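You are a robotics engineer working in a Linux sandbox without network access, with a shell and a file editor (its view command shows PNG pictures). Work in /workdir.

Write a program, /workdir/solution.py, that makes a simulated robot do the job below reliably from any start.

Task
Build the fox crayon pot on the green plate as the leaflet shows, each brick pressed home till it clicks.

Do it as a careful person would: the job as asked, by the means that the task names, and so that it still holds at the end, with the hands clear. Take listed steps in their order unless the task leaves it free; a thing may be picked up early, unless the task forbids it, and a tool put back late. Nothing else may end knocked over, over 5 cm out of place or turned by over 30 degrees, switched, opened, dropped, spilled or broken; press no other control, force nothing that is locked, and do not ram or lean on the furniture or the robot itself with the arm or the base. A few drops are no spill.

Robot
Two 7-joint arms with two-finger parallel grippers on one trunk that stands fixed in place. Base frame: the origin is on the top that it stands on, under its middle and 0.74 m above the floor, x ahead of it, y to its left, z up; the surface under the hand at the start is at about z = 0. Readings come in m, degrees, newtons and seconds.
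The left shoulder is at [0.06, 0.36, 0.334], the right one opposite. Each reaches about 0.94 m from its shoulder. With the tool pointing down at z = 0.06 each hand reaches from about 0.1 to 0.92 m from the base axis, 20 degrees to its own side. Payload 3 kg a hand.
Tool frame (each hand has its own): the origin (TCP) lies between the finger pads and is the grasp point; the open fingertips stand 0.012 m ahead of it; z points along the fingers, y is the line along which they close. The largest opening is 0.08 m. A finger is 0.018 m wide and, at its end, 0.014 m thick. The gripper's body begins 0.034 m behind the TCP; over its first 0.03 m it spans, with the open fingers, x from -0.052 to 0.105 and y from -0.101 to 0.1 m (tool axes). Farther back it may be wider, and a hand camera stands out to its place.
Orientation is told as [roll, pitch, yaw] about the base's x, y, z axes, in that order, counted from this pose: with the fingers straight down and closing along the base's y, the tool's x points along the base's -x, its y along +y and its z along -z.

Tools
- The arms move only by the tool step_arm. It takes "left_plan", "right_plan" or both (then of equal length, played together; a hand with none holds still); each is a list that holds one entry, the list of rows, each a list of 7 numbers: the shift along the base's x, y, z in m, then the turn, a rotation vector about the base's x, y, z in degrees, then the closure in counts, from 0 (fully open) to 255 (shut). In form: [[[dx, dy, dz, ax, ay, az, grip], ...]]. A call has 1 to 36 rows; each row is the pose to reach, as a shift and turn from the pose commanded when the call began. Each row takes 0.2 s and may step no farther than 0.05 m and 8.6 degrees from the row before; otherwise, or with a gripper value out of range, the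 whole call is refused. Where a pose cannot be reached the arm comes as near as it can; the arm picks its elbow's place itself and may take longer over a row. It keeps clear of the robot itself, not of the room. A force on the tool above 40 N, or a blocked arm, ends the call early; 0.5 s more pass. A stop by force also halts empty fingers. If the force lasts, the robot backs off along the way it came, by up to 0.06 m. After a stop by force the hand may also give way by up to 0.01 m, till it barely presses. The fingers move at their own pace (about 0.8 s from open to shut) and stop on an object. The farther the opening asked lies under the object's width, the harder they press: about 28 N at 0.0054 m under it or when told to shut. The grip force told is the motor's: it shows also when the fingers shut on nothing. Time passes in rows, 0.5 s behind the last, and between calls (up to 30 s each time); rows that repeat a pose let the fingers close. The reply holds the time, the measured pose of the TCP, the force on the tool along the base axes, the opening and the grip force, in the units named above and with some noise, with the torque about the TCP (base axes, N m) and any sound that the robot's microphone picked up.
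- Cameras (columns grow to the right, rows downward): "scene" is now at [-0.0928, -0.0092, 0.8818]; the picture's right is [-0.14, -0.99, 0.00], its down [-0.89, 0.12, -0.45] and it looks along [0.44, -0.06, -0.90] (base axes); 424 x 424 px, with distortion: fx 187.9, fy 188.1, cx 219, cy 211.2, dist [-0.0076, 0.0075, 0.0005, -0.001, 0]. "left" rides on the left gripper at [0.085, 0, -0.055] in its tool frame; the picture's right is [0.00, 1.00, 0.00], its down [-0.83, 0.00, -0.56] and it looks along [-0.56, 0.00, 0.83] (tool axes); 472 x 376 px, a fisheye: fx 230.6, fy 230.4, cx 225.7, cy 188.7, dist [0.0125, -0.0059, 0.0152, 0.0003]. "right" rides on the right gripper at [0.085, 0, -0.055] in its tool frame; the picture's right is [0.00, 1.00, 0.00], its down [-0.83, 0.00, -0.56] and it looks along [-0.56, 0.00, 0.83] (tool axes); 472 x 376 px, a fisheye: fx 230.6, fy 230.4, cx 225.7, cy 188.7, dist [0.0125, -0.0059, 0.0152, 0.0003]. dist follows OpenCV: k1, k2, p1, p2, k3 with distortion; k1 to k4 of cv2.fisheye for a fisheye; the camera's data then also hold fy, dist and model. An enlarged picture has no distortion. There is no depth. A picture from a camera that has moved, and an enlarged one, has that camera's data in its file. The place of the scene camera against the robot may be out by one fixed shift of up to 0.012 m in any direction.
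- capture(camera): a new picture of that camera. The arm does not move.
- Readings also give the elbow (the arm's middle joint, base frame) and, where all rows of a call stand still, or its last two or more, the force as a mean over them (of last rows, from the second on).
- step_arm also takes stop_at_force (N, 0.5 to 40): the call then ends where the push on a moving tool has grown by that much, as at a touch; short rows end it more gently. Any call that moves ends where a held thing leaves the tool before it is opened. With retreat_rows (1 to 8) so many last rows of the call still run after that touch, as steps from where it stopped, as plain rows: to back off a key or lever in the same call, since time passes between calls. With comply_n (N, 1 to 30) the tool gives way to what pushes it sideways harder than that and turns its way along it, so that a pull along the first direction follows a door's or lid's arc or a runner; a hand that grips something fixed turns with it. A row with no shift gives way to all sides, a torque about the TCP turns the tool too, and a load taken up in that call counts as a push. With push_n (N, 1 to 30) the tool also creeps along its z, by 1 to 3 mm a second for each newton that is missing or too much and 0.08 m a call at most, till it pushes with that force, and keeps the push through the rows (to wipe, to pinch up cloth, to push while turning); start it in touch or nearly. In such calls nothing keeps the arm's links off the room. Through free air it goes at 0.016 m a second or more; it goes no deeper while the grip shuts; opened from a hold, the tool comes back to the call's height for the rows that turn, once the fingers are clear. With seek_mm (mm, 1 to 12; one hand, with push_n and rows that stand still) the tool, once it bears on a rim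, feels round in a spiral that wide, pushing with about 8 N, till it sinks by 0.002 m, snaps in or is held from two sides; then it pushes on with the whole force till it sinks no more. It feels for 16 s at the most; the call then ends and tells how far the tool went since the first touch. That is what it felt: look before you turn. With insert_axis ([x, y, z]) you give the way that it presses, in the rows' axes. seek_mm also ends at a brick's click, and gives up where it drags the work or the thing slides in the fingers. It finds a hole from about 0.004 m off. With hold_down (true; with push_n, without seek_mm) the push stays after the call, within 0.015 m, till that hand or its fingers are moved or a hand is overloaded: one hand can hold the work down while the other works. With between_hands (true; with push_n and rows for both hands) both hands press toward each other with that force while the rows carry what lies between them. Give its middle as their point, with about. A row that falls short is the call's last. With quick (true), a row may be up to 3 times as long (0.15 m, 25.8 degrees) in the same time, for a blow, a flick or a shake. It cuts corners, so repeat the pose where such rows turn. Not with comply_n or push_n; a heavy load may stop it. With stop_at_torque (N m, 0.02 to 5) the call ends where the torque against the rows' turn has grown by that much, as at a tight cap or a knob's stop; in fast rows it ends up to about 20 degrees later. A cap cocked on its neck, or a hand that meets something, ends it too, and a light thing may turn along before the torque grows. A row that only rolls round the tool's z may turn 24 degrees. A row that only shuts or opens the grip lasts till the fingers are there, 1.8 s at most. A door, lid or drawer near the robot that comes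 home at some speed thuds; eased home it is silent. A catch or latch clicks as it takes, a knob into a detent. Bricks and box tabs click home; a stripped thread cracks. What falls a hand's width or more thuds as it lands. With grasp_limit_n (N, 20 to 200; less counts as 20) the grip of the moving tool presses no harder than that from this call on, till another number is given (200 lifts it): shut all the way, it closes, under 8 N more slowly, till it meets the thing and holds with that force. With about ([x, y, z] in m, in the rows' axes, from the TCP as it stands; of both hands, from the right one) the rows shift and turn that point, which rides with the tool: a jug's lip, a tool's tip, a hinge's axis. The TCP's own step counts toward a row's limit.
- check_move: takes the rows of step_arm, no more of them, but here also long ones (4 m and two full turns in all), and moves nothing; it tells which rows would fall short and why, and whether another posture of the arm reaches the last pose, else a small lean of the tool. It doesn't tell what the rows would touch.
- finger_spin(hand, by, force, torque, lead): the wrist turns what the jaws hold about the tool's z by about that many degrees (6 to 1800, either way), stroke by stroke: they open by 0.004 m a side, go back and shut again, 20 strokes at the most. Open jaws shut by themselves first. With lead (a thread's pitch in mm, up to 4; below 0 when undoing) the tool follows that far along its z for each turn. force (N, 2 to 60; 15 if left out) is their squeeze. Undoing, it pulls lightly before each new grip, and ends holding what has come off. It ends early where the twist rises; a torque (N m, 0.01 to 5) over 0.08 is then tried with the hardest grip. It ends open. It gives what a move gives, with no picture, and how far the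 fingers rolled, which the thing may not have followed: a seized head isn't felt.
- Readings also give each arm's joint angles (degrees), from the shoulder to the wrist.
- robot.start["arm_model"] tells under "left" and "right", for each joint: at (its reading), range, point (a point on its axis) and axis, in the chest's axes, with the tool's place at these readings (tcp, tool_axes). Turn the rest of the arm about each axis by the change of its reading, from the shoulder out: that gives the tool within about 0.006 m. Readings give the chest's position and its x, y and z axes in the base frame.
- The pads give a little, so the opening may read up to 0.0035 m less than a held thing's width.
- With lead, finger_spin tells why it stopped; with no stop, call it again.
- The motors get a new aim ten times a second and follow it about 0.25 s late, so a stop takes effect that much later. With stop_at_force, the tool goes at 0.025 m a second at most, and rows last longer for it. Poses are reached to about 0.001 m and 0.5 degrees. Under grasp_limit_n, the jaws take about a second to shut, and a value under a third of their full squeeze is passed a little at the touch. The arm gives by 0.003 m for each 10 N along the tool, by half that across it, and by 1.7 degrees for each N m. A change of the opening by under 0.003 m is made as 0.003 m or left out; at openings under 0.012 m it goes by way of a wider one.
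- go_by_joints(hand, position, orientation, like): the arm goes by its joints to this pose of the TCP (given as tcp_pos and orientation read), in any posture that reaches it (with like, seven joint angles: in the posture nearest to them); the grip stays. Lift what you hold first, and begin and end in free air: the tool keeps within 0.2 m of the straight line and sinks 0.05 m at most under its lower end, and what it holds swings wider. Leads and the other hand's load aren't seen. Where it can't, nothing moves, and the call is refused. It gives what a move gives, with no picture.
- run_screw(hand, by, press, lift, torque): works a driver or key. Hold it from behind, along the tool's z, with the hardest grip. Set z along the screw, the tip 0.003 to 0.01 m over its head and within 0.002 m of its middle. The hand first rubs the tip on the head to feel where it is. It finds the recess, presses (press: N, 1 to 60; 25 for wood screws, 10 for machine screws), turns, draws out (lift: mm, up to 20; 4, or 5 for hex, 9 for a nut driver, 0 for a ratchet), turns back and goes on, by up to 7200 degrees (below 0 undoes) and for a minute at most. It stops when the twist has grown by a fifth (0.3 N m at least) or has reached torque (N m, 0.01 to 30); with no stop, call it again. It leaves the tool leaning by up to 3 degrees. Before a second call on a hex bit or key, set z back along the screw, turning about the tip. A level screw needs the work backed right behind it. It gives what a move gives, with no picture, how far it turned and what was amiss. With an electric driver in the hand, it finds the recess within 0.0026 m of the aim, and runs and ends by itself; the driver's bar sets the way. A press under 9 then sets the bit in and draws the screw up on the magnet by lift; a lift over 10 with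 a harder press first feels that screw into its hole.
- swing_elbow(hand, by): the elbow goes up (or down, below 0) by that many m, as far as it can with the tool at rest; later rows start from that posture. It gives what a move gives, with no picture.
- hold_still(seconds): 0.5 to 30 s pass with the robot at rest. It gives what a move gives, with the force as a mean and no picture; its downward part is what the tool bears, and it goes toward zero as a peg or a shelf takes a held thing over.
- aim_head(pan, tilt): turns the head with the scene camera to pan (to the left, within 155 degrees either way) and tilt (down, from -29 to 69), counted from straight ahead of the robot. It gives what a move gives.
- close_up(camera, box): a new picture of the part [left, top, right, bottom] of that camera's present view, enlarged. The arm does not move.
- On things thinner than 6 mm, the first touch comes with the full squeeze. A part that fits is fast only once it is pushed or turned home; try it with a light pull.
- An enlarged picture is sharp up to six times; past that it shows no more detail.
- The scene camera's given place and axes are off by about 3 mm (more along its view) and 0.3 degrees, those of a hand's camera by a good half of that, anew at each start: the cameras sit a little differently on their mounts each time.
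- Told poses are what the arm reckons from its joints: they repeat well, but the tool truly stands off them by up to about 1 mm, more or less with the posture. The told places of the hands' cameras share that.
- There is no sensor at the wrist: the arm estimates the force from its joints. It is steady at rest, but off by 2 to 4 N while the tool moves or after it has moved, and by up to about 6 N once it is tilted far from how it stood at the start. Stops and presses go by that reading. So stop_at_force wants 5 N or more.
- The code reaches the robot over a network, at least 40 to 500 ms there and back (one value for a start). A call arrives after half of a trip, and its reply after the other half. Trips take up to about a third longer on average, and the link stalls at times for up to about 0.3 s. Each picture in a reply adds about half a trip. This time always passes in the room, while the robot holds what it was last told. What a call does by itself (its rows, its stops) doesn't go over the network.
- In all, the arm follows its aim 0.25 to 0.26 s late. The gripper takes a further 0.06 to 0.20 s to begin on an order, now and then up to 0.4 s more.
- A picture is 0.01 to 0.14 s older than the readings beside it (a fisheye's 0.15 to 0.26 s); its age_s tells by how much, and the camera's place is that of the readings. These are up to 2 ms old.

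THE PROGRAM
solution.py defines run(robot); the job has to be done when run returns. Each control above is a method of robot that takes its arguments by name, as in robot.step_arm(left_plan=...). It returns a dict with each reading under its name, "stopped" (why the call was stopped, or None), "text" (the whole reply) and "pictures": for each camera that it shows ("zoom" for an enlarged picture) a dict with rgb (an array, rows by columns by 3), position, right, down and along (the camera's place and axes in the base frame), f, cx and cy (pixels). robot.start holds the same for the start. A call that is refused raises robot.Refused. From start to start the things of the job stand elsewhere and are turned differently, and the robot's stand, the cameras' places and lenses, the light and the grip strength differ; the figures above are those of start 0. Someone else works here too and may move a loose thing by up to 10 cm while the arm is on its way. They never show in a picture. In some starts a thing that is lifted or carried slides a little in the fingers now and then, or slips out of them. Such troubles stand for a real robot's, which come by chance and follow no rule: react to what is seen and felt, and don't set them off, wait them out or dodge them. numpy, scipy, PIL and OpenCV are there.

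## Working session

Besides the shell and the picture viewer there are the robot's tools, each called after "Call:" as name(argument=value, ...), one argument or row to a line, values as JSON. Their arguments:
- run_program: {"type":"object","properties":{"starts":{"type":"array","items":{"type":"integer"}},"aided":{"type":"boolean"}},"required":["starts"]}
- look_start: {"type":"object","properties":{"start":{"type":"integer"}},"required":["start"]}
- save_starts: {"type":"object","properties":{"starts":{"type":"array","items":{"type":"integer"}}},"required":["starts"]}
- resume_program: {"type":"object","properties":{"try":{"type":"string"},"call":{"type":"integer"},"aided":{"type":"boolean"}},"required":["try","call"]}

Start 0 reads:
clock: 0.0
left_tcp_pos: [0.4681, 0.1283, 0.2448]
left_orientation: [0.0, 0.0, 0.1]
left_force: [0.0, 0.0, 0.0]
left_torque: [0.0, 0.0, 0.0]
left_gripper_width: 0.08
left_finger_force: 0.1
left_joint angles: [22.9, -6.5, 6.6, 140.1, 1.1, 46.3, 28.9]
left_elbow: [0.098, 0.333, 0.657]
right_tcp_pos: [0.4719, -0.2374, 0.3419]
right_orientation: [0.0, 0.0, 0.0]
right_force: [0.0, 0.0, 0.0]
right_torque: [0.0, 0.0, 0.0]
right_gripper_width: 0.08
right_finger_force: 0.0
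right_joint angles: [4.9, -21.3, 10.9, 139.2, 4.5, 61.8, 12.9]
right_elbow: [0.0199, -0.3479, 0.6579]
chest position: [-0.0, -0.0, 0.334]
chest axes: [[1.0, 0.0004, 0.0], [-0.0004, 1.0, 0.0], [0.0, 0.0, 1.0]]
head pan, tilt: [-7.8, 63.5]
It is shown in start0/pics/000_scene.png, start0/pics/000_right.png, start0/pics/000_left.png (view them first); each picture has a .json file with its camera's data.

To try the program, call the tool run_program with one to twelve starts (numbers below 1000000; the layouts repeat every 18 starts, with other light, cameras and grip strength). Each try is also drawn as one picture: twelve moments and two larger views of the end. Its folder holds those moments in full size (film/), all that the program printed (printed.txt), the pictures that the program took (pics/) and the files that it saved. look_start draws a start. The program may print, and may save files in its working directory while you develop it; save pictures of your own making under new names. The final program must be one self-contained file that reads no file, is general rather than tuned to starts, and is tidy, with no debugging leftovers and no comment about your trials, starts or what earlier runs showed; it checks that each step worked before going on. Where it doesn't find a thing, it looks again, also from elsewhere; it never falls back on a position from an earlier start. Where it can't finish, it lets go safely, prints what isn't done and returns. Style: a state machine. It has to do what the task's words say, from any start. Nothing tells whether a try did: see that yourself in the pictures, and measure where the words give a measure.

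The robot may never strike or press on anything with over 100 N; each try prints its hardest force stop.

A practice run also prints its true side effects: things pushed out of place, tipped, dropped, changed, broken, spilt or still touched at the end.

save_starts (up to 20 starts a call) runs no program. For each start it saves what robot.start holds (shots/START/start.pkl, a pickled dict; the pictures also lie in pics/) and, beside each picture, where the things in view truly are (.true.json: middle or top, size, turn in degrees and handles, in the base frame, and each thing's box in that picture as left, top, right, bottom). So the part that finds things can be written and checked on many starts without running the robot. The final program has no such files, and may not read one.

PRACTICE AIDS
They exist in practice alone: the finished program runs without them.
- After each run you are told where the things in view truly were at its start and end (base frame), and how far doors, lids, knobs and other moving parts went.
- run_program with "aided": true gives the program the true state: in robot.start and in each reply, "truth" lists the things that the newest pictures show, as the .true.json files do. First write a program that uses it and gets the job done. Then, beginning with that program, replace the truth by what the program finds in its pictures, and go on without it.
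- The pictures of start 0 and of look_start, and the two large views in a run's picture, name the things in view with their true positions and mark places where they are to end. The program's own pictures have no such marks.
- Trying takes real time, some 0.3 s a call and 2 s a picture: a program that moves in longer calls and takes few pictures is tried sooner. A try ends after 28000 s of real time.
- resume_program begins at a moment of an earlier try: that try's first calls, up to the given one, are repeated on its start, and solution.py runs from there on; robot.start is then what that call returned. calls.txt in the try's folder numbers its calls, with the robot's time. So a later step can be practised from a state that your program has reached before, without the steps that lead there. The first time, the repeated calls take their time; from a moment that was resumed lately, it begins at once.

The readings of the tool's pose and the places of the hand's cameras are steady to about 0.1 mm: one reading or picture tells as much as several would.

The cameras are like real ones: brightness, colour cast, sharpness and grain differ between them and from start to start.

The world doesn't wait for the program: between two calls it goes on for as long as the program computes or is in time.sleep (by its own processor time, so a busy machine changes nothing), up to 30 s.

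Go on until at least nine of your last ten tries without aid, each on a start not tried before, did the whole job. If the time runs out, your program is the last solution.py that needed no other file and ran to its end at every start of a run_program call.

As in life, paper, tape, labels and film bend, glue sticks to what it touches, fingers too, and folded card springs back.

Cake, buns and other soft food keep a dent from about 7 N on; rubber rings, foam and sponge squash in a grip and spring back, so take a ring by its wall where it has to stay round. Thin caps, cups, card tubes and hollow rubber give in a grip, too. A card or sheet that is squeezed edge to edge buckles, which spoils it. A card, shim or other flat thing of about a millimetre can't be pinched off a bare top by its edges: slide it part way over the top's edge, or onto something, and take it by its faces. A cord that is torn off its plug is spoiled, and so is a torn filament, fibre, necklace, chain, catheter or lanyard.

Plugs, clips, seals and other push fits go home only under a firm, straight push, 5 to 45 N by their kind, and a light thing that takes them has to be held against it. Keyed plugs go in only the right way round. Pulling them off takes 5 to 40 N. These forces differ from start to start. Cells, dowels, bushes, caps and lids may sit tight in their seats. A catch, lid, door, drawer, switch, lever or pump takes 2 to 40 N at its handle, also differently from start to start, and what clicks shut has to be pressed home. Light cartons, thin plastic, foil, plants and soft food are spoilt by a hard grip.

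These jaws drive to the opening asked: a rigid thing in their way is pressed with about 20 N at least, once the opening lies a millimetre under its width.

```bash
cd /workdir; ls -laR . | head -50; for f in start0/pics/*.json; do echo $f; cat $f; echo; done; nproc; free -g; python3 -c "import cv2, numpy, scipy; print(cv2.__version__, numpy.__version__, scipy.__version__)"; pip list 2>/dev/null
```

```text
.:
total 16
drwxr-xr-x  4 agent agent 4096 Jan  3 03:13 .
drwxr-xr-x 22 root  root  4096 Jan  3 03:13 ..
drwxr-xr-x  2 agent agent 4096 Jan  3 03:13 pics
drwxr-xr-x  3 agent agent 4096 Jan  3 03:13 start0

./pics:
total 8
drwxr-xr-x 2 agent agent 4096 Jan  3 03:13 .
drwxr-xr-x 4 agent agent 4096 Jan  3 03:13 ..

./start0:
total 12
drwxr-xr-x 3 agent agent 4096 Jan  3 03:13 .
drwxr-xr-x 4 agent agent 4096 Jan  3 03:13 ..
drwxr-xr-x 2 agent agent 4096 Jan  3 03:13 pics

./start0/pics:
total 816
drwxr-xr-x 2 agent agent   4096 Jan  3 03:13 .
drwxr-xr-x 3 agent agent   4096 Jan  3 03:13 ..
-rw-r--r-- 1 agent agent    272 Jan  1  1970 000_left.json
-rw-r--r-- 1 agent agent 291736 Jan  1  1970 000_left.png
-rw-r--r-- 1 agent agent    274 Jan  1  1970 000_right.json
-rw-r--r-- 1 agent agent 242003 Jan  1  1970 000_right.png
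-rw-r--r-- 1 agent agent    277 Jan  1  1970 000_scene.json
-rw-r--r-- 1 agent agent 271548 Jan  1  1970 000_scene.png
start0/pics/000_left.json
{"position": [0.3827, 0.1278, 0.2989], "right": [-0.0014, 1.0, -0.0014], "down": [0.8261, 0.002, 0.5636], "along": [0.5636, -0.0004, -0.8261], "f": 230.6, "cx": 225.7, "cy": 188.7, "fy": 230.4, "dist": [0.0125, -0.0059, 0.0152, 0.0003], "model": "fisheye", "age_s": 0.255}
start0/pics/000_right.json
{"position": [0.3861, -0.2376, 0.3969], "right": [0.0011, 1.0, -0.0008], "down": [0.8263, -0.0005, 0.5632], "along": [0.5632, -0.0013, -0.8263], "f": 230.6, "cx": 225.7, "cy": 188.7, "fy": 230.4, "dist": [0.0125, -0.0059, 0.0152, 0.0003], "model": "fisheye", "age_s": 0.248}
start0/pics/000_scene.json
{"position": [-0.0928, -0.0092, 0.8818], "right": [-0.135, -0.9909, 0.0], "down": [-0.8869, 0.1208, -0.446], "along": [0.4419, -0.0602, -0.8951], "f": 187.9, "cx": 219.0, "cy": 211.2, "fy": 188.1, "dist": [-0.0076, 0.0075, 0.0005, -0.001, 0], "model": "radial", "age_s": 0.083}
2
               total        used        free      shared  buff/cache   available
Mem:               3           0           3           0           0           3
Swap:              0           0           0
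4.12.0 2.3.5 1.16.1
```

View /workdir/start0/pics/000_scene.png

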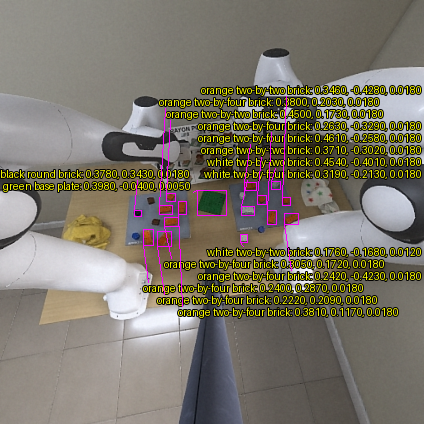

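View /workdir/start0/pics/000_right.png

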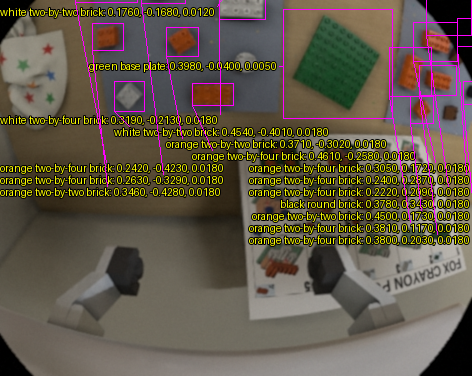

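View /workdir/start0/pics/000_left.png

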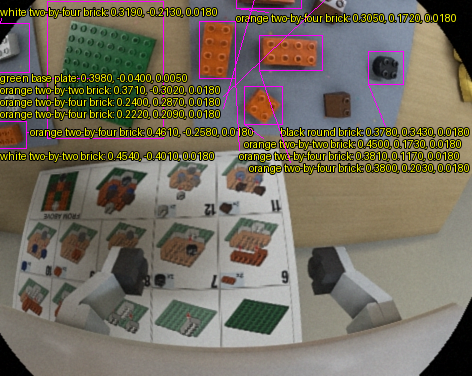

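Call:
save_starts(
  starts=[0,1,2,3,4,5,6,7],
)

```text
shots/0: start.pkl, pics/000_scene.true.json, pics/000_right.true.json, pics/000_left.true.json
shots/1: start.pkl, pics/000_scene.true.json, pics/000_right.true.json, pics/000_left.true.json
shots/2: start.pkl, pics/000_scene.true.json, pics/000_right.true.json, pics/000_left.true.json
shots/3: start.pkl, pics/000_scene.true.json, pics/000_right.true.json, pics/000_left.true.json
shots/4: start.pkl, pics/000_scene.true.json, pics/000_right.true.json, pics/000_left.true.json
shots/5: start.pkl, pics/000_scene.true.json, pics/000_right.true.json, pics/000_left.true.json
shots/6: start.pkl, pics/000_scene.true.json, pics/000_right.true.json, pics/000_left.true.json
shots/7: start.pkl, pics/000_scene.true.json, pics/000_right.true.json, pics/000_left.true.json
```

```bash
cd /workdir; ls -R shots/0; cat shots/0/pics/000_scene.true.json; echo; python3 -c "
import pickle
s=pickle.load(open('shots/0/start.pkl','rb'))
for k,v in s.items():
    if k=='pictures':
        for c,p in v.items(): print(c,{a:(b if a!='rgb' else b.shape) for a,b in p.items()})
    else: print(k,v)
"
```

```text
shots/0:
pics
start.pkl

shots/0/pics:
000_left.json
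000_left.png
000_left.true.json
000_right.json
000_right.png
000_right.true.json
000_scene.json
000_scene.png
000_scene.true.json
{"time_s": 0.0, "things": [{"name": "green base plate", "centre": [0.398, -0.04, 0.005], "size": [0.128, 0.128, 0.011], "yaw": -22.0, "tilt": 0, "foot_top_z": [0.0, 0.011], "box": [197, 190, 226, 215]}, {"name": "white two-by-four brick", "centre": [0.319, -0.213, 0.018], "size": [0.064, 0.032, 0.023], "yaw": 89.0, "tilt": 0, "foot_top_z": [0.006, 0.029], "box": [241, 206, 254, 215]}, {"name": "white two-by-two brick", "centre": [0.454, -0.401, 0.018], "size": [0.032, 0.032, 0.023], "yaw": -50.0, "tilt": 0, "foot_top_z": [0.006, 0.029], "box": [271, 181, 280, 189]}, {"name": "white two-by-two brick", "centre": [0.176, -0.168, 0.012], "size": [0.032, 0.032, 0.023], "yaw": -101.0, "tilt": 0, "foot_top_z": [0.0, 0.023], "box": [240, 234, 247, 242]}, {"name": "orange two-by-two brick", "centre": [0.371, -0.302, 0.018], "size": [0.032, 0.032, 0.023], "yaw": -151.0, "tilt": 0, "foot_top_z": [0.006, 0.029], "box": [257, 195, 266, 204]}, {"name": "orange two-by-four brick", "centre": [0.461, -0.258, 0.018], "size": [0.064, 0.032, 0.023], "yaw": 88.0, "tilt": 0, "foot_top_z": [0.006, 0.029], "box": [244, 182, 256, 190]}, {"name": "orange two-by-four brick", "centre": [0.305, 0.172, 0.018], "size": [0.064, 0.032, 0.023], "yaw": 92.0, "tilt": 0, "foot_top_z": [0.006, 0.029], "box": [164, 217, 178, 226]}, {"name": "orange two-by-four brick", "centre": [0.242, -0.423, 0.018], "size": [0.064, 0.032, 0.023], "yaw": 109.0, "tilt": 0, "foot_top_z": [0.006, 0.029], "box": [284, 213, 298, 224]}, {"name": "orange two-by-four brick", "centre": [0.24, 0.287, 0.018], "size": [0.064, 0.032, 0.023], "yaw": 13.0, "tilt": 0, "foot_top_z": [0.006, 0.029], "box": [143, 229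, 153, 245]}, {"name": "orange two-by-four brick", "centre": [0.222, 0.209, 0.018], "size": [0.064, 0.032, 0.023], "yaw": -43.0, "tilt": 0, "foot_top_z": [0.006, 0.029], "box": [157, 231, 171, 246]}, {"name": "orange two-by-four brick", "centre": [0.263, -0.329, 0.018], "size": [0.064, 0.032, 0.023], "yaw": -27.0, "tilt": 0, "foot_top_z": [0.006, 0.029], "box": [267, 210, 276, 224]}, {"name": "black round brick", "centre": [0.378, 0.343, 0.018], "size": [0.032, 0.032, 0.023], "yaw": -86.0, "tilt": 0, "foot_top_z": [0.006, 0.029], "box": [134, 210, 141, 216]}, {"name": "orange two-by-two brick", "centre": [0.45, 0.173, 0.018], "size": [0.032, 0.032, 0.023], "yaw": -34.0, "tilt": 0, "foot_top_z": [0.006, 0.029], "box": [166, 193, 175, 201]}, {"name": "orange two-by-four brick", "centre": [0.381, 0.117, 0.018], "size": [0.064, 0.032, 0.023], "yaw": -8.0, "tilt": 0, "foot_top_z": [0.006, 0.029], "box": [178, 201, 186, 214]}, {"name": "orange two-by-four brick", "centre": [0.38, 0.203, 0.018], "size": [0.064, 0.032, 0.023], "yaw": 93.0, "tilt": 0, "foot_top_z": [0.006, 0.029], "box": [159, 205, 172, 214]}, {"name": "orange two-by-two brick", "centre": [0.346, -0.428, 0.018], "size": [0.032, 0.032, 0.023], "yaw": 178.0, "tilt": 0, "foot_top_z": [0.006, 0.029], "box": [282, 197, 290, 205]}]}
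stopped None
text clock: 0.0
left_tcp_pos: [0.4681, 0.1283, 0.2448]
left_orientation: [0.0, 0.0, 0.1]
left_force: [0.0, 0.0, 0.0]
left_torque: [0.0, 0.0, 0.0]
left_gripper_width: 0.08
left_finger_force: 0.1
left_joint angles: [22.9, -6.5, 6.6, 140.1, 1.1, 46.3, 28.9]
left_elbow: [0.098, 0.333, 0.657]
right_tcp_pos: [0.4719, -0.2374, 0.3419]
right_orientation: [0.0, 0.0, 0.0]
right_force: [0.0, 0.0, 0.0]
right_torque: [0.0, 0.0, 0.0]
right_gripper_width: 0.08
right_finger_force: 0.0
right_joint angles: [4.9, -21.3, 10.9, 139.2, 4.5, 61.8, 12.9]
right_elbow: [0.0199, -0.3479, 0.6579]
chest position: [-0.0, -0.0, 0.334]
chest axes: [[1.0, 0.0004, 0.0], [-0.0004, 1.0, 0.0], [0.0, 0.0, 1.0]]
head pan, tilt: [-7.8, 63.5]
clock 0.0
left_tcp_pos [0.4681, 0.1283, 0.2448]
left_orientation [0.0, 0.0, 0.1]
left_force [0.0, 0.0, 0.0]
left_torque [0.0, 0.0, 0.0]
left_gripper_width 0.08
left_finger_force 0.1
left_joint angles [22.9, -6.5, 6.6, 140.1, 1.1, 46.3, 28.9]
left_elbow [0.098, 0.333, 0.657]
right_tcp_pos [0.4719, -0.2374, 0.3419]
right_orientation [0.0, 0.0, 0.0]
right_force [0.0, 0.0, 0.0]
right_torque [0.0, 0.0, 0.0]
right_gripper_width 0.08
right_finger_force 0.0
right_joint angles [4.9, -21.3, 10.9, 139.2, 4.5, 61.8, 12.9]
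right_elbow [0.0199, -0.3479, 0.6579]
chest position [-0.0, -0.0, 0.334]
chest axes [[1.0, 0.0004, 0.0], [-0.0004, 1.0, 0.0], [0.0, 0.0, 1.0]]
head pan, tilt [-7.8, 63.5]
scene {'position': array([-0.0928, -0.0092,  0.8818]), 'right': array([-0.135 , -0.9909,  0.    ]), 'down': array([-0.8869,  0.1208, -0.446 ]), 'along': array([ 0.4419, -0.0602, -0.8951]), 'f': 187.9, 'cx': 219.0, 'cy': 211.2, 'fy': 188.1, 'dist': array([-0.0076,  0.0075,  0.0005, -0.001 ,  0.    ]), 'model': 'radial', 'age_s': 0.083, 'rgb': (424, 424, 3)}
right {'position': array([ 0.3861, -0.2376,  0.3969]), 'right': array([ 1.1e-03,  1.0e+00, -8.0e-04]), 'down': array([ 8.263e-01, -5.000e-04,  5.632e-01]), 'along': array([ 0.5632, -0.0013, -0.8263]), 'f': 230.6, 'cx': 225.7, 'cy': 188.7, 'fy': 230.4, 'dist': array([ 0.0125, -0.0059,  0.0152,  0.0003]), 'model': 'fisheye', 'age_s': 0.248, 'rgb': (376, 472, 3)}
left {'position': array([0.3827, 0.1278, 0.2989]), 'right': array([-0.0014,  1.    , -0.0014]), 'down': array([0.8261, 0.002 , 0.5636]), 'along': array([ 5.636e-01, -4.000e-04, -8.261e-01]), 'f': 230.6, 'cx': 225.7, 'cy': 188.7, 'fy': 230.4, 'dist': array([ 0.0125, -0.0059,  0.0152,  0.0003]), 'model': 'fisheye', 'age_s': 0.255, 'rgb': (376, 472, 3)}
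arm_model {'left': {'at': [22.93, -6.49, 6.64, 140.13, 1.06, 46.27, 28.92], 'range': [[-164.0, 164.0], [-99.0, 99.0], [-164.0, 164.0], [6.0, 174.0], [-164.0, 164.0], [-33.0, 179.0], [-209.0, 119.0]], 'point': [[0.06, 0.36, 0.0], [0.06, 0.36, 0.0], [0.0271, 0.3739, 0.314], [0.0984, 0.3334, 0.3233], [0.3909, 0.1708, 0.1177], [0.3909, 0.1708, 0.1177], [0.4681, 0.1283, 0.0108]], 'axis': [[0.0, 0.0, -1.0], [0.3897, 0.921, 0.0], [0.104, -0.044, -0.9936], [0.4928, 0.87, 0.0131], [-0.6337, 0.3486, 0.6906], [0.4817, 0.8763, -0.0004], [-0.0006, 0.0007, 1.0]], 'slides': [False, False, False, False, False, False, False], 'tcp': [0.4681, 0.1282, -0.0892], 'tool_axes': [[-1.0, -0.0021, -0.0006], [-0.0021, 1.0, -0.0007], [0.0006, -0.0007, -1.0]]}, 'right': {'at': [4.86, -21.28, 10.87, 139.21, 4.46, 61.76, 12.9], 'range': [[-164.0, 164.0], [-99.0, 99.0], [-164.0, 164.0], [6.0, 174.0], [-164.0, 164.0], [-33.0, 179.0], [-209.0, 119.0]], 'point': [[0.06, -0.36, 0.0], [0.06, -0.36, 0.0], [-0.0543, -0.3697, 0.2945], [0.0196, -0.3478, 0.3239], [0.3859, -0.2574, 0.2149], [0.3859, -0.2574, 0.2149], [0.4718, -0.2377, 0.108]], 'axis': [[0.0, 0.0, 1.0], [-0.0847, 0.9964, 0.0], [-0.3617, -0.0308, 0.9318], [-0.2583, 0.9636, -0.0684], [0.8591, 0.1967, -0.4726], [-0.2231, 0.9748, 0.0001], [0.0007, 0.0002, -1.0]], 'slides': [False, False, False, False, False, False, False], 'tcp': [0.4719, -0.2377, 0.008], 'tool_axes': [[-1.0, 0.0001, -0.0007], [0.0001, 1.0, 0.0002], [0.0007, 0.0002, -1.0]]}}
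```

Call:
look_start(
  start=1,
)

```text
clock: 0.0
left_tcp_pos: [0.4993, 0.2472, 0.2783]
left_orientation: [0.0, 0.0, 0.0]
left_force: [0.0, 0.0, 0.0]
left_torque: [0.0, 0.0, 0.0]
left_gripper_width: 0.08
left_finger_force: 0.0
left_joint angles: [9.4, -12.2, 4.9, 140.8, 1.3, 51.4, 13.4]
left_elbow: [0.0719, 0.3511, 0.6598]
right_tcp_pos: [0.5992, -0.2305, 0.2472]
right_orientation: [0.0, 0.0, 0.0]
right_force: [0.0, 0.0, 0.0]
right_torque: [0.0, 0.0, 0.0]
right_gripper_width: 0.08
right_finger_force: 0.0
right_joint angles: [8.4, 6.8, 5.1, 123.2, -0.8, 50.0, 14.0]
right_elbow: [0.1769, -0.3351, 0.6381]
chest position: [-0.0001, -0.0002, 0.3339]
chest axes: [[1.0, 0.0004, 0.0], [-0.0004, 1.0, 0.0], [0.0, 0.0, 1.0]]
pictures: runs/002_start1/pics/000_scene.png, runs/002_start1/pics/000_right.png, runs/002_start1/pics/000_left.png
```

```bash
cd /workdir; python3 -c "
import cv2, numpy as np
for s in range(8):
    ims=[cv2.imread(f'shots/{s}/pics/000_{c}.png') for c in ['scene','left','right']]
    ims=[cv2.resize(i,None,fx=1.5,fy=1.5,interpolation=cv2.INTER_CUBIC) for i in ims]
    H=max(i.shape[0] for i in ims)
    o=np.hstack([np.pad(i,((0,H-i.shape[0]),(0,0),(0,0))) for i in ims])
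    cv2.imwrite(f'pics/s{s}.png',o)
"; cat shots/1/pics/000_scene.true.json | python3 -c "
import json,sys
for t in json.load(sys.stdin)['things']: print(t)"
```

```text
{'name': 'green base plate', 'centre': [0.278, 0.03, 0.005], 'size': [0.128, 0.128, 0.011], 'yaw': 120.0, 'tilt': 0, 'foot_top_z': [0.0, 0.011], 'box': [181, 220, 248, 286]}
{'name': 'white two-by-four brick', 'centre': [0.353, -0.171, 0.018], 'size': [0.064, 0.032, 0.023], 'yaw': 63.0, 'tilt': 0, 'foot_top_z': [0.006, 0.029], 'box': [259, 192, 283, 207]}
{'name': 'white two-by-two brick', 'centre': [0.472, -0.199, 0.018], 'size': [0.032, 0.032, 0.023], 'yaw': -114.0, 'tilt': 0, 'foot_top_z': [0.006, 0.029], 'box': [256, 154, 268, 167]}
{'name': 'white two-by-two brick', 'centre': [0.169, -0.236, 0.012], 'size': [0.032, 0.032, 0.023], 'yaw': -150.0, 'tilt': 0, 'foot_top_z': [0.0, 0.023], 'box': [313, 242, 331, 260]}
{'name': 'orange two-by-two brick', 'centre': [0.46, -0.362, 0.018], 'size': [0.032, 0.032, 0.023], 'yaw': -63.0, 'tilt': 0, 'foot_top_z': [0.006, 0.029], 'box': [307, 137, 322, 153]}
{'name': 'orange two-by-four brick', 'centre': [0.443, -0.13, 0.018], 'size': [0.064, 0.032, 0.023], 'yaw': 133.0, 'tilt': 0, 'foot_top_z': [0.006, 0.029], 'box': [235, 165, 254, 190]}
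{'name': 'orange two-by-four brick', 'centre': [0.295, 0.185, 0.018], 'size': [0.064, 0.032, 0.023], 'yaw': 103.0, 'tilt': 0, 'foot_top_z': [0.006, 0.029], 'box': [144, 255, 171, 279]}
{'name': 'orange two-by-four brick', 'centre': [0.348, -0.28, 0.018], 'size': [0.064, 0.032, 0.023], 'yaw': 116.0, 'tilt': 0, 'foot_top_z': [0.006, 0.029], 'box': [295, 175, 319, 200]}
{'name': 'orange two-by-four brick', 'centre': [0.453, 0.221, 0.018], 'size': [0.064, 0.032, 0.023], 'yaw': -84.0, 'tilt': 0, 'foot_top_z': [0.006, 0.029], 'box': [111, 209, 139, 230]}
{'name': 'orange two-by-four brick', 'centre': [0.224, 0.212, 0.018], 'size': [0.064, 0.032, 0.023], 'yaw': 173.0, 'tilt': 0, 'foot_top_z': [0.006, 0.029], 'box': [147, 283, 166, 312]}
{'name': 'orange two-by-four brick', 'centre': [0.471, -0.277, 0.018], 'size': [0.064, 0.032, 0.023], 'yaw': -92.0, 'tilt': 0, 'foot_top_z': [0.006, 0.029], 'box': [274, 142, 299, 161]}
{'name': 'black round brick', 'centre': [0.468, 0.348, 0.018], 'size': [0.032, 0.032, 0.023], 'yaw': -161.0, 'tilt': 0, 'foot_top_z': [0.006, 0.029], 'box': [71, 224, 86, 239]}
{'name': 'orange two-by-two brick', 'centre': [0.287, 0.354, 0.018], 'size': [0.032, 0.032, 0.023], 'yaw': -114.0, 'tilt': 0, 'foot_top_z': [0.006, 0.029], 'box': [88, 288, 104, 302]}
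{'name': 'orange two-by-four brick', 'centre': [0.262, 0.416, 0.018], 'size': [0.064, 0.032, 0.023], 'yaw': -174.0, 'tilt': 0, 'foot_top_z': [0.006, 0.029], 'box': [63, 299, 87, 329]}
{'name': 'orange two-by-four brick', 'centre': [0.373, 0.259, 0.018], 'size': [0.064, 0.032, 0.023], 'yaw': 90.0, 'tilt': 0, 'foot_top_z': [0.006, 0.029], 'box': [107, 240, 135, 262]}
{'name': 'orange two-by-two brick', 'centre': [0.261, -0.363, 0.018], 'size': [0.032, 0.032, 0.023], 'yaw': 15.0, 'tilt': 0, 'foot_top_z': [0.006, 0.029], 'box': [339, 195, 357, 212]}
```

View /workdir/pics/s0.png

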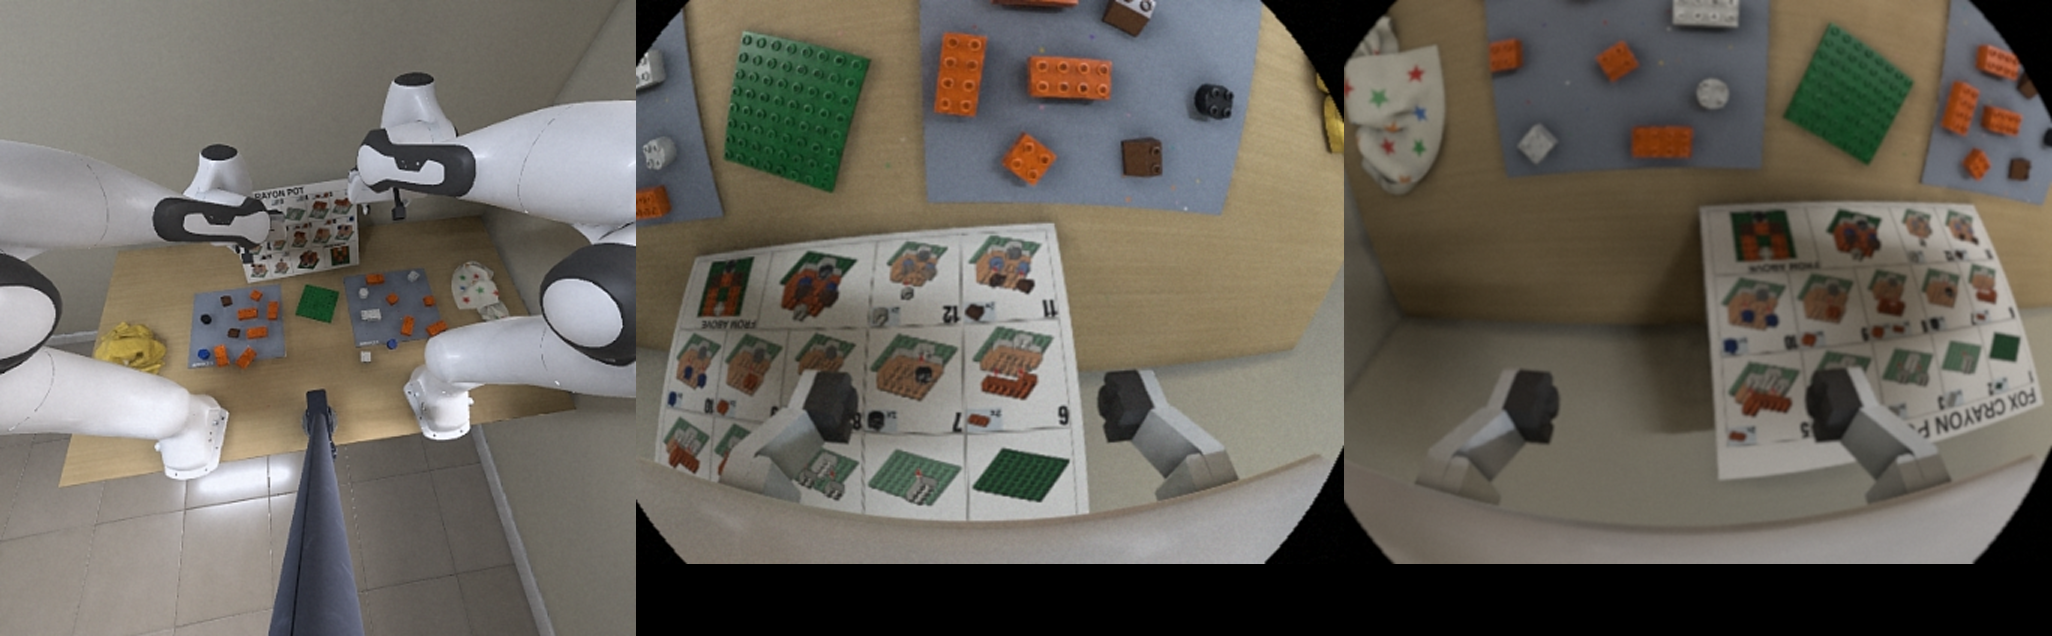

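View /workdir/pics/s1.png

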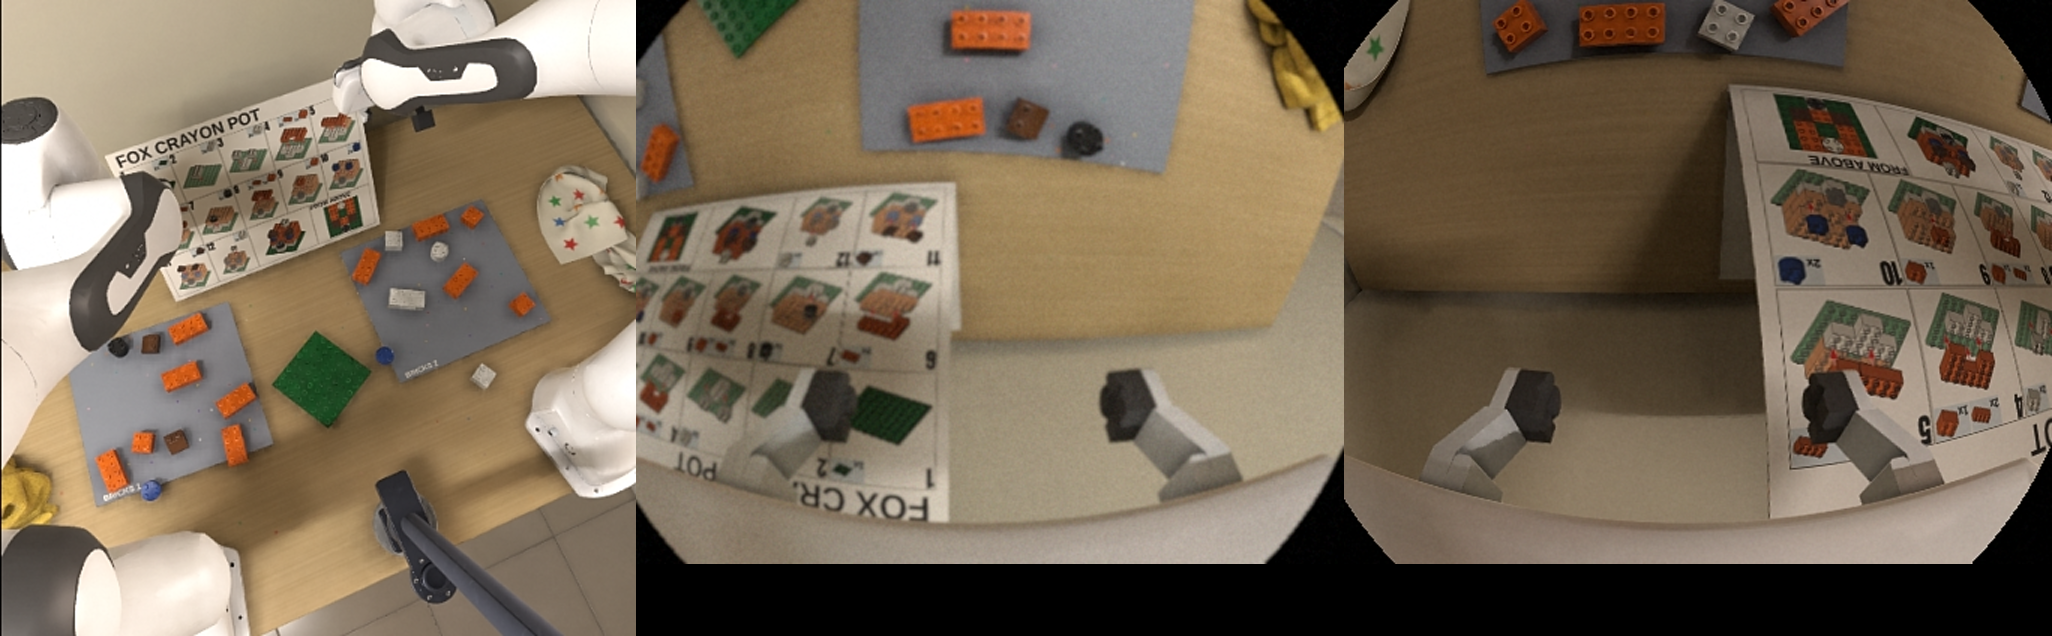

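View /workdir/runs/002_start1/pics/000_scene.png

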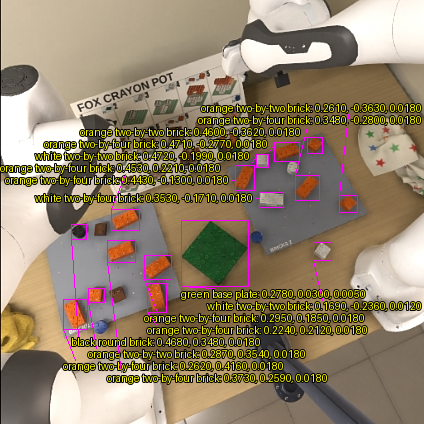

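```bash
cd /workdir; python3 -c "
import cv2, numpy as np
ims=[cv2.resize(cv2.imread(f'shots/{s}/pics/000_scene.png'),(636,636),interpolation=cv2.INTER_CUBIC) for s in range(2,8)]
cv2.imwrite('pics/scenes.png',np.vstack([np.hstack(ims[:3]),np.hstack(ims[3:])]))
import pickle,json
for s in range(8):
    d=pickle.load(open(f'shots/{s}/start.pkl','rb'))
    print(s,d['left_tcp_pos'],d['right_tcp_pos'],d.get('head pan, tilt'),{c:(p['rgb'].shape,p['f'],list(p['position'])) for c,p in d['pictures'].items() if c=='scene'}, d['pictures']['left']['f'], d['pictures']['left']['rgb'].shape)
    t=json.load(open(f'shots/{s}/pics/000_scene.true.json'))['things']
    print([ (x['centre'],x['yaw']) for x in t if 'plate' in x['name']], len(t))
"
```

```text
0 [0.4681, 0.1283, 0.2448] [0.4719, -0.2374, 0.3419] [-7.8, 63.5] {'scene': ((424, 424, 3), 187.9, [np.float64(-0.0928), np.float64(-0.0092), np.float64(0.8818)])} 230.6 (376, 472, 3)
[([0.398, -0.04, 0.005], -22.0)] 16
1 [0.4993, 0.2472, 0.2783] [0.5992, -0.2305, 0.2472] None {'scene': ((424, 424, 3), 391.9, [np.float64(0.036), np.float64(0.1112), np.float64(1.0403)])} 230.6 (376, 472, 3)
[([0.278, 0.03, 0.005], 120.0)] 16
2 [0.5322, 0.2753, 0.2708] [0.5362, -0.2311, 0.288] None {'scene': ((424, 424, 3), 422.9, [np.float64(-0.0527), np.float64(-0.1089), np.float64(1.0389)])} 230.6 (376, 472, 3)
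[([0.37, 0.087, 0.005], -92.0)] 16
3 [0.4621, 0.4876, 0.3046] [0.5562, 0.0344, 0.2882] None {'scene': ((424, 424, 3), 464.6, [np.float64(0.1165), np.float64(-0.07), np.float64(1.0275)])} 230.6 (376, 472, 3)
[([0.34, 0.167, 0.005], -87.0)] 16
4 [0.6707, 0.1625, 0.2968] [0.5164, -0.2828, 0.2508] None {'scene': ((424, 424, 3), 431.8, [np.float64(0.1139), np.float64(-0.045), np.float64(1.0267)])} 230.6 (376, 472, 3)
[([0.39, -0.009, 0.005], 179.0)] 16
5 [0.5464, 0.1203, 0.2686] [0.6034, -0.3505, 0.2682] None {'scene': ((424, 424, 3), 432.5, [np.float64(0.1099), np.float64(-0.0495), np.float64(1.048)])} 230.6 (376, 472, 3)
[([0.358, -0.061, 0.005], -153.0)] 16
6 [0.5272, 0.4263, 0.3205] [0.6803, -0.0618, 0.3447] None {'scene': ((424, 424, 3), 387.1, [np.float64(0.1015), np.float64(0.0999), np.float64(1.0725)])} 230.6 (376, 472, 3)
[([0.358, 0.159, 0.005], 151.0)] 16
7 [0.584, 0.1791, 0.2909] [0.4783, -0.1959, 0.2386] None {'scene': ((424, 424, 3), 503.2, [np.float64(0.085), np.float64(0.7183), np.float64(0.7651)])} 230.6 (376, 472, 3)
[([0.362, 0.021, 0.005], 111.0)] 16
```

View /workdir/pics/scenes.png

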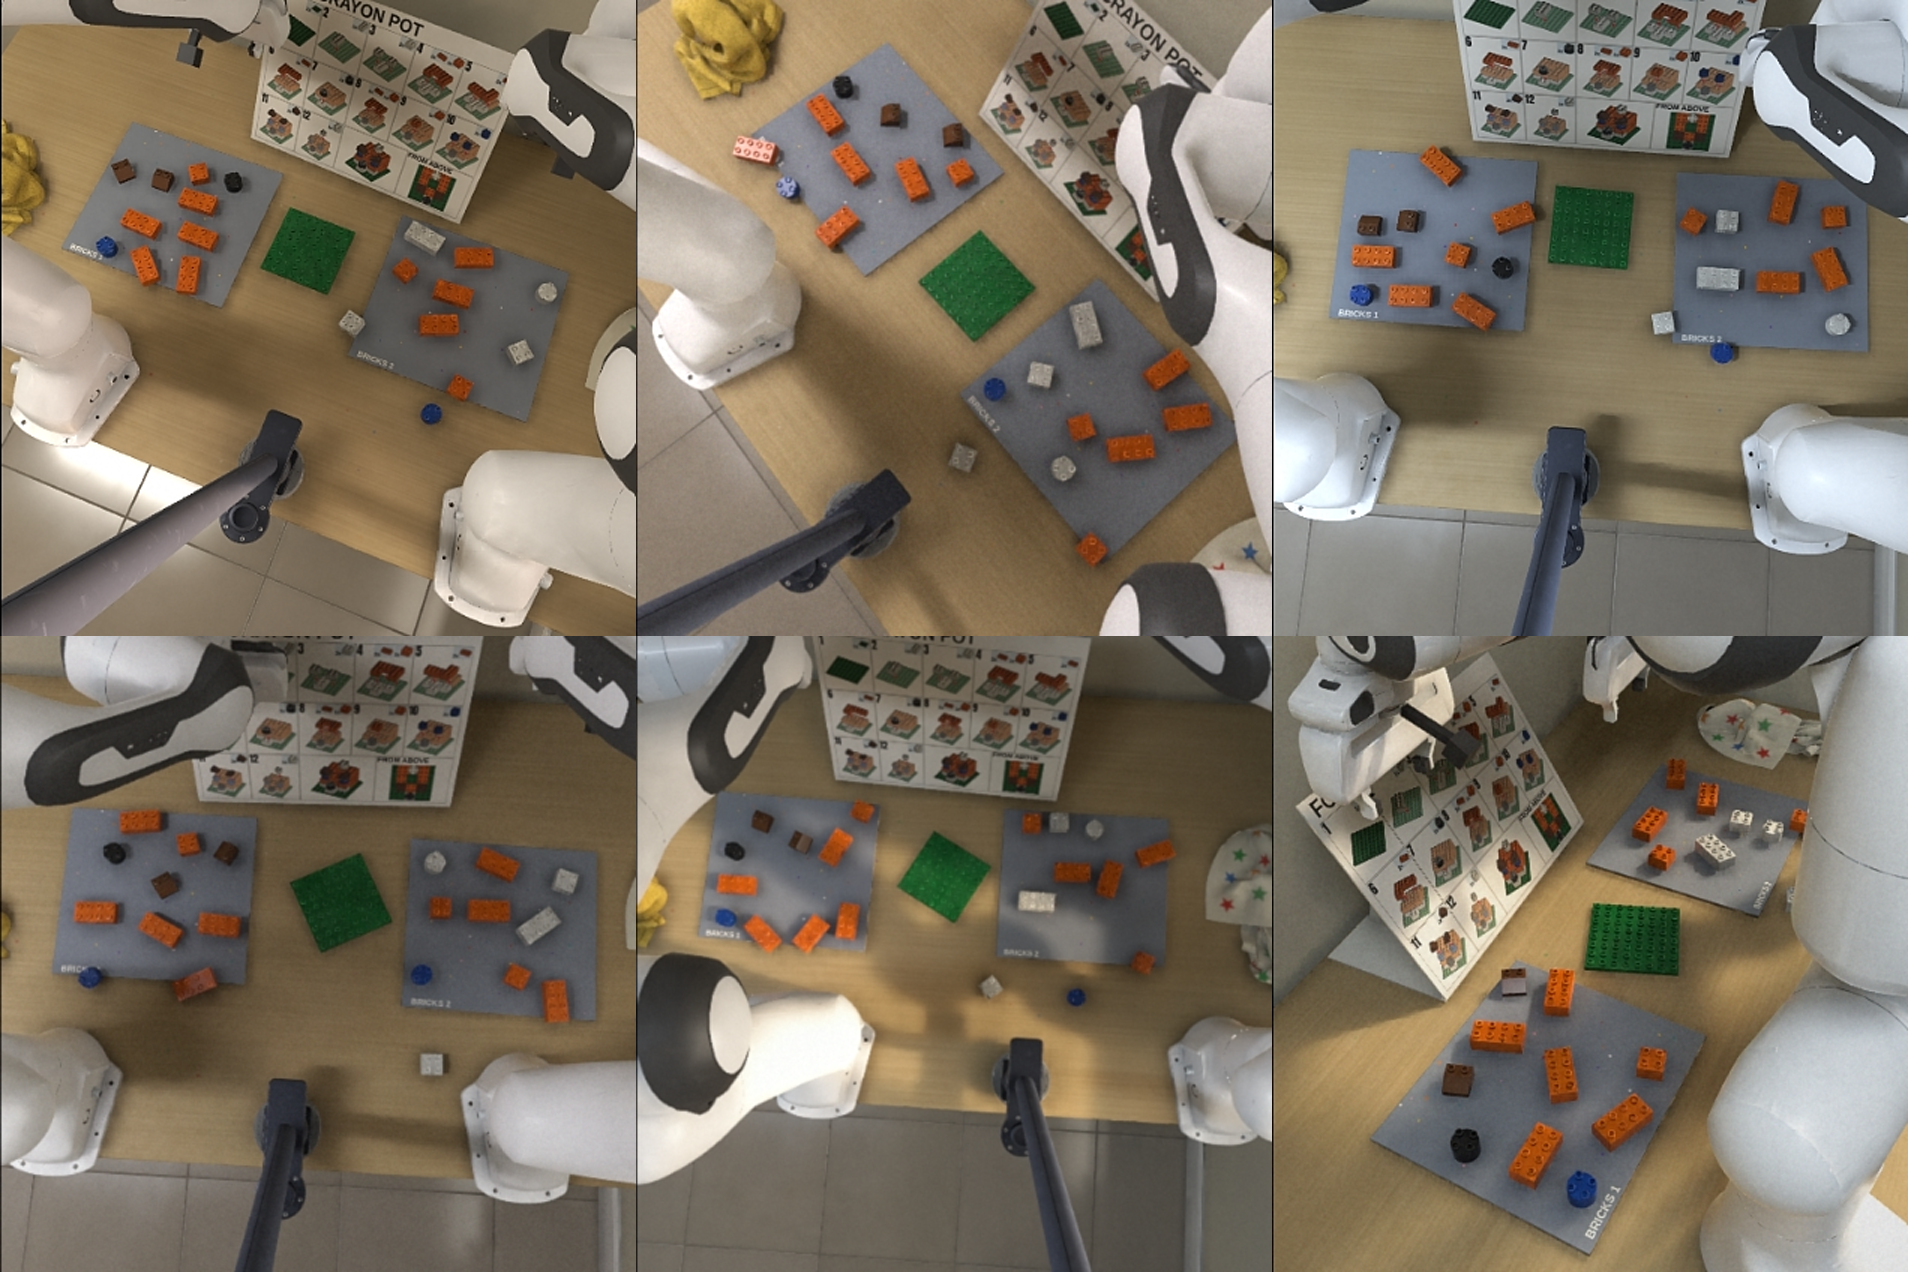

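```bash
cd /workdir; cat > solution.py <<'E'
import numpy as np, cv2
def run(robot):
    for k,(x,y) in enumerate([(x,y) for y in (0,35,65) for x in (130,165,200,235,265)]):
        r=robot.close_up(camera='scene',box=[x,y,x+50,y+50])
        if k==0:
            print(r['text']); print({c:{a:(b if a!='rgb' else b.shape) for a,b in p.items()} for c,p in r['pictures'].items()})
E
```

```text
(no output)
```

Call:
run_program(
  starts=[4],
)

```text
start 4: the program ran to its end; ended at 2 s after 15 calls; force stops 0; side effects: none; picture: runs/003_start4/film.png
truly, at the start (base frame, m): green base plate middle [0.39, -0.009, 0.005], turned 179.0 degrees; white two-by-four brick middle [0.317, -0.215, 0.018], turned 90.0 degrees; white two-by-two brick middle [0.411, -0.225, 0.018], turned 88.0 degrees; white two-by-two brick middle [0.241, -0.133, 0.015], turned 12.0 degrees; orange two-by-two brick middle [0.407, -0.172, 0.018], turned 152.0 degrees; orange two-by-four brick middle [0.345, -0.39, 0.018], turned -155.0 degrees; orange two-by-four brick middle [0.472, 0.239, 0.018], turned -128.0 degrees; orange two-by-four brick middle [0.448, -0.314, 0.018], turned 167.0 degrees; orange two-by-four brick middle [0.256, 0.265, 0.018], turned 92.0 degrees; orange two-by-four brick middle [0.239, 0.164, 0.018], turned -119.0 degrees; orange two-by-four brick middle [0.318, -0.31, 0.018], turned -89.0 degrees; black round brick middle [0.311, 0.125, 0.018], turned 136.0 degrees; orange two-by-two brick middle [0.327, 0.197, 0.018], turned -15.0 degrees; orange two-by-four brick middle [0.315, 0.33, 0.018], turned -88.0 degrees; orange two-by-four brick middle [0.394, 0.115, 0.018], turned -65.0 degrees; orange two-by-two brick middle [0.43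, -0.395, 0.018], turned -84.0 degrees
truly, at the end (base frame, m): green base plate middle [0.39, -0.009, 0.005], turned 179.0 degrees; white two-by-four brick middle [0.317, -0.215, 0.018], turned 90.0 degrees; white two-by-two brick middle [0.411, -0.225, 0.018], turned 88.0 degrees; white two-by-two brick middle [0.241, -0.133, 0.015], turned 12.0 degrees; orange two-by-two brick middle [0.407, -0.172, 0.018], turned 152.0 degrees; orange two-by-four brick middle [0.345, -0.39, 0.018], turned -155.0 degrees; orange two-by-four brick middle [0.472, 0.239, 0.018], turned -128.0 degrees; orange two-by-four brick middle [0.448, -0.314, 0.018], turned 167.0 degrees; orange two-by-four brick middle [0.256, 0.265, 0.018], turned 92.0 degrees; orange two-by-four brick middle [0.239, 0.164, 0.018], turned -119.0 degrees; orange two-by-four brick middle [0.318, -0.31, 0.018], turned -89.0 degrees; black round brick middle [0.311, 0.125, 0.018], turned 136.0 degrees; orange two-by-two brick middle [0.327, 0.197, 0.018], turned -15.0 degrees; orange two-by-four brick middle [0.315, 0.33, 0.018], turned -88.0 degrees; orange two-by-four brick middle [0.394, 0.115, 0.018], turned -65.0 degrees; orange two-by-two brick middle [0.43, -0.395, 0.018], turned -84.0 degrees
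8.46 times; it has an f, cx and cy of its own
{'zoom': {'position': array([ 0.1139, -0.045 ,  1.0267]), 'right': array([ 0.071 , -0.9975,  0.    ]), 'down': array([-0.9892, -0.0704, -0.1289]), 'along': array([ 0.1285,  0.0091, -0.9917]), 'f': 3651.8, 'cx': 752.9, 'cy': 1787.7, 'age_s': 0.062, 'rgb': (424, 424, 3)}}
```

```bash
cd /workdir; ls runs/003_start4 runs/003_start4/pics; cat runs/003_start4/calls.txt; python3 -c "
import cv2, numpy as np,glob
f=sorted(glob.glob('runs/003_start4/pics/*zoom*.png'))
ims=[cv2.imread(x) for x in f]
print(len(ims))
cv2.imwrite('pics/leaf.png',np.vstack([np.hstack(ims[i*5:i*5+5]) for i in range(3)]))
"
```

```text
runs/003_start4:
calls.txt
film
film.png
pics
printed.txt
solution.py

runs/003_start4/pics:
000_left.json
000_left.png
000_right.json
000_right.png
000_scene.json
000_scene.png
001_zoom.json
001_zoom.png
002_zoom.json
002_zoom.png
003_zoom.json
003_zoom.png
004_zoom.json
004_zoom.png
005_zoom.json
005_zoom.png
006_zoom.json
006_zoom.png
007_zoom.json
007_zoom.png
008_zoom.json
008_zoom.png
009_zoom.json
009_zoom.png
010_zoom.json
010_zoom.png
011_zoom.json
011_zoom.png
012_zoom.json
012_zoom.png
013_zoom.json
013_zoom.png
014_zoom.json
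014_zoom.png
015_zoom.json
015_zoom.png
1 0.1 s close_up
2 0.2 s close_up
3 0.3 s close_up
4 0.4 s close_up
5 0.6 s close_up
6 0.7 s close_up
7 0.8 s close_up
8 0.9 s close_up
9 1.1 s close_up
10 1.2 s close_up
11 1.4 s close_up
12 1.5 s close_up
13 1.6 s close_up
14 1.8 s close_up
15 1.9 s close_up
15
```

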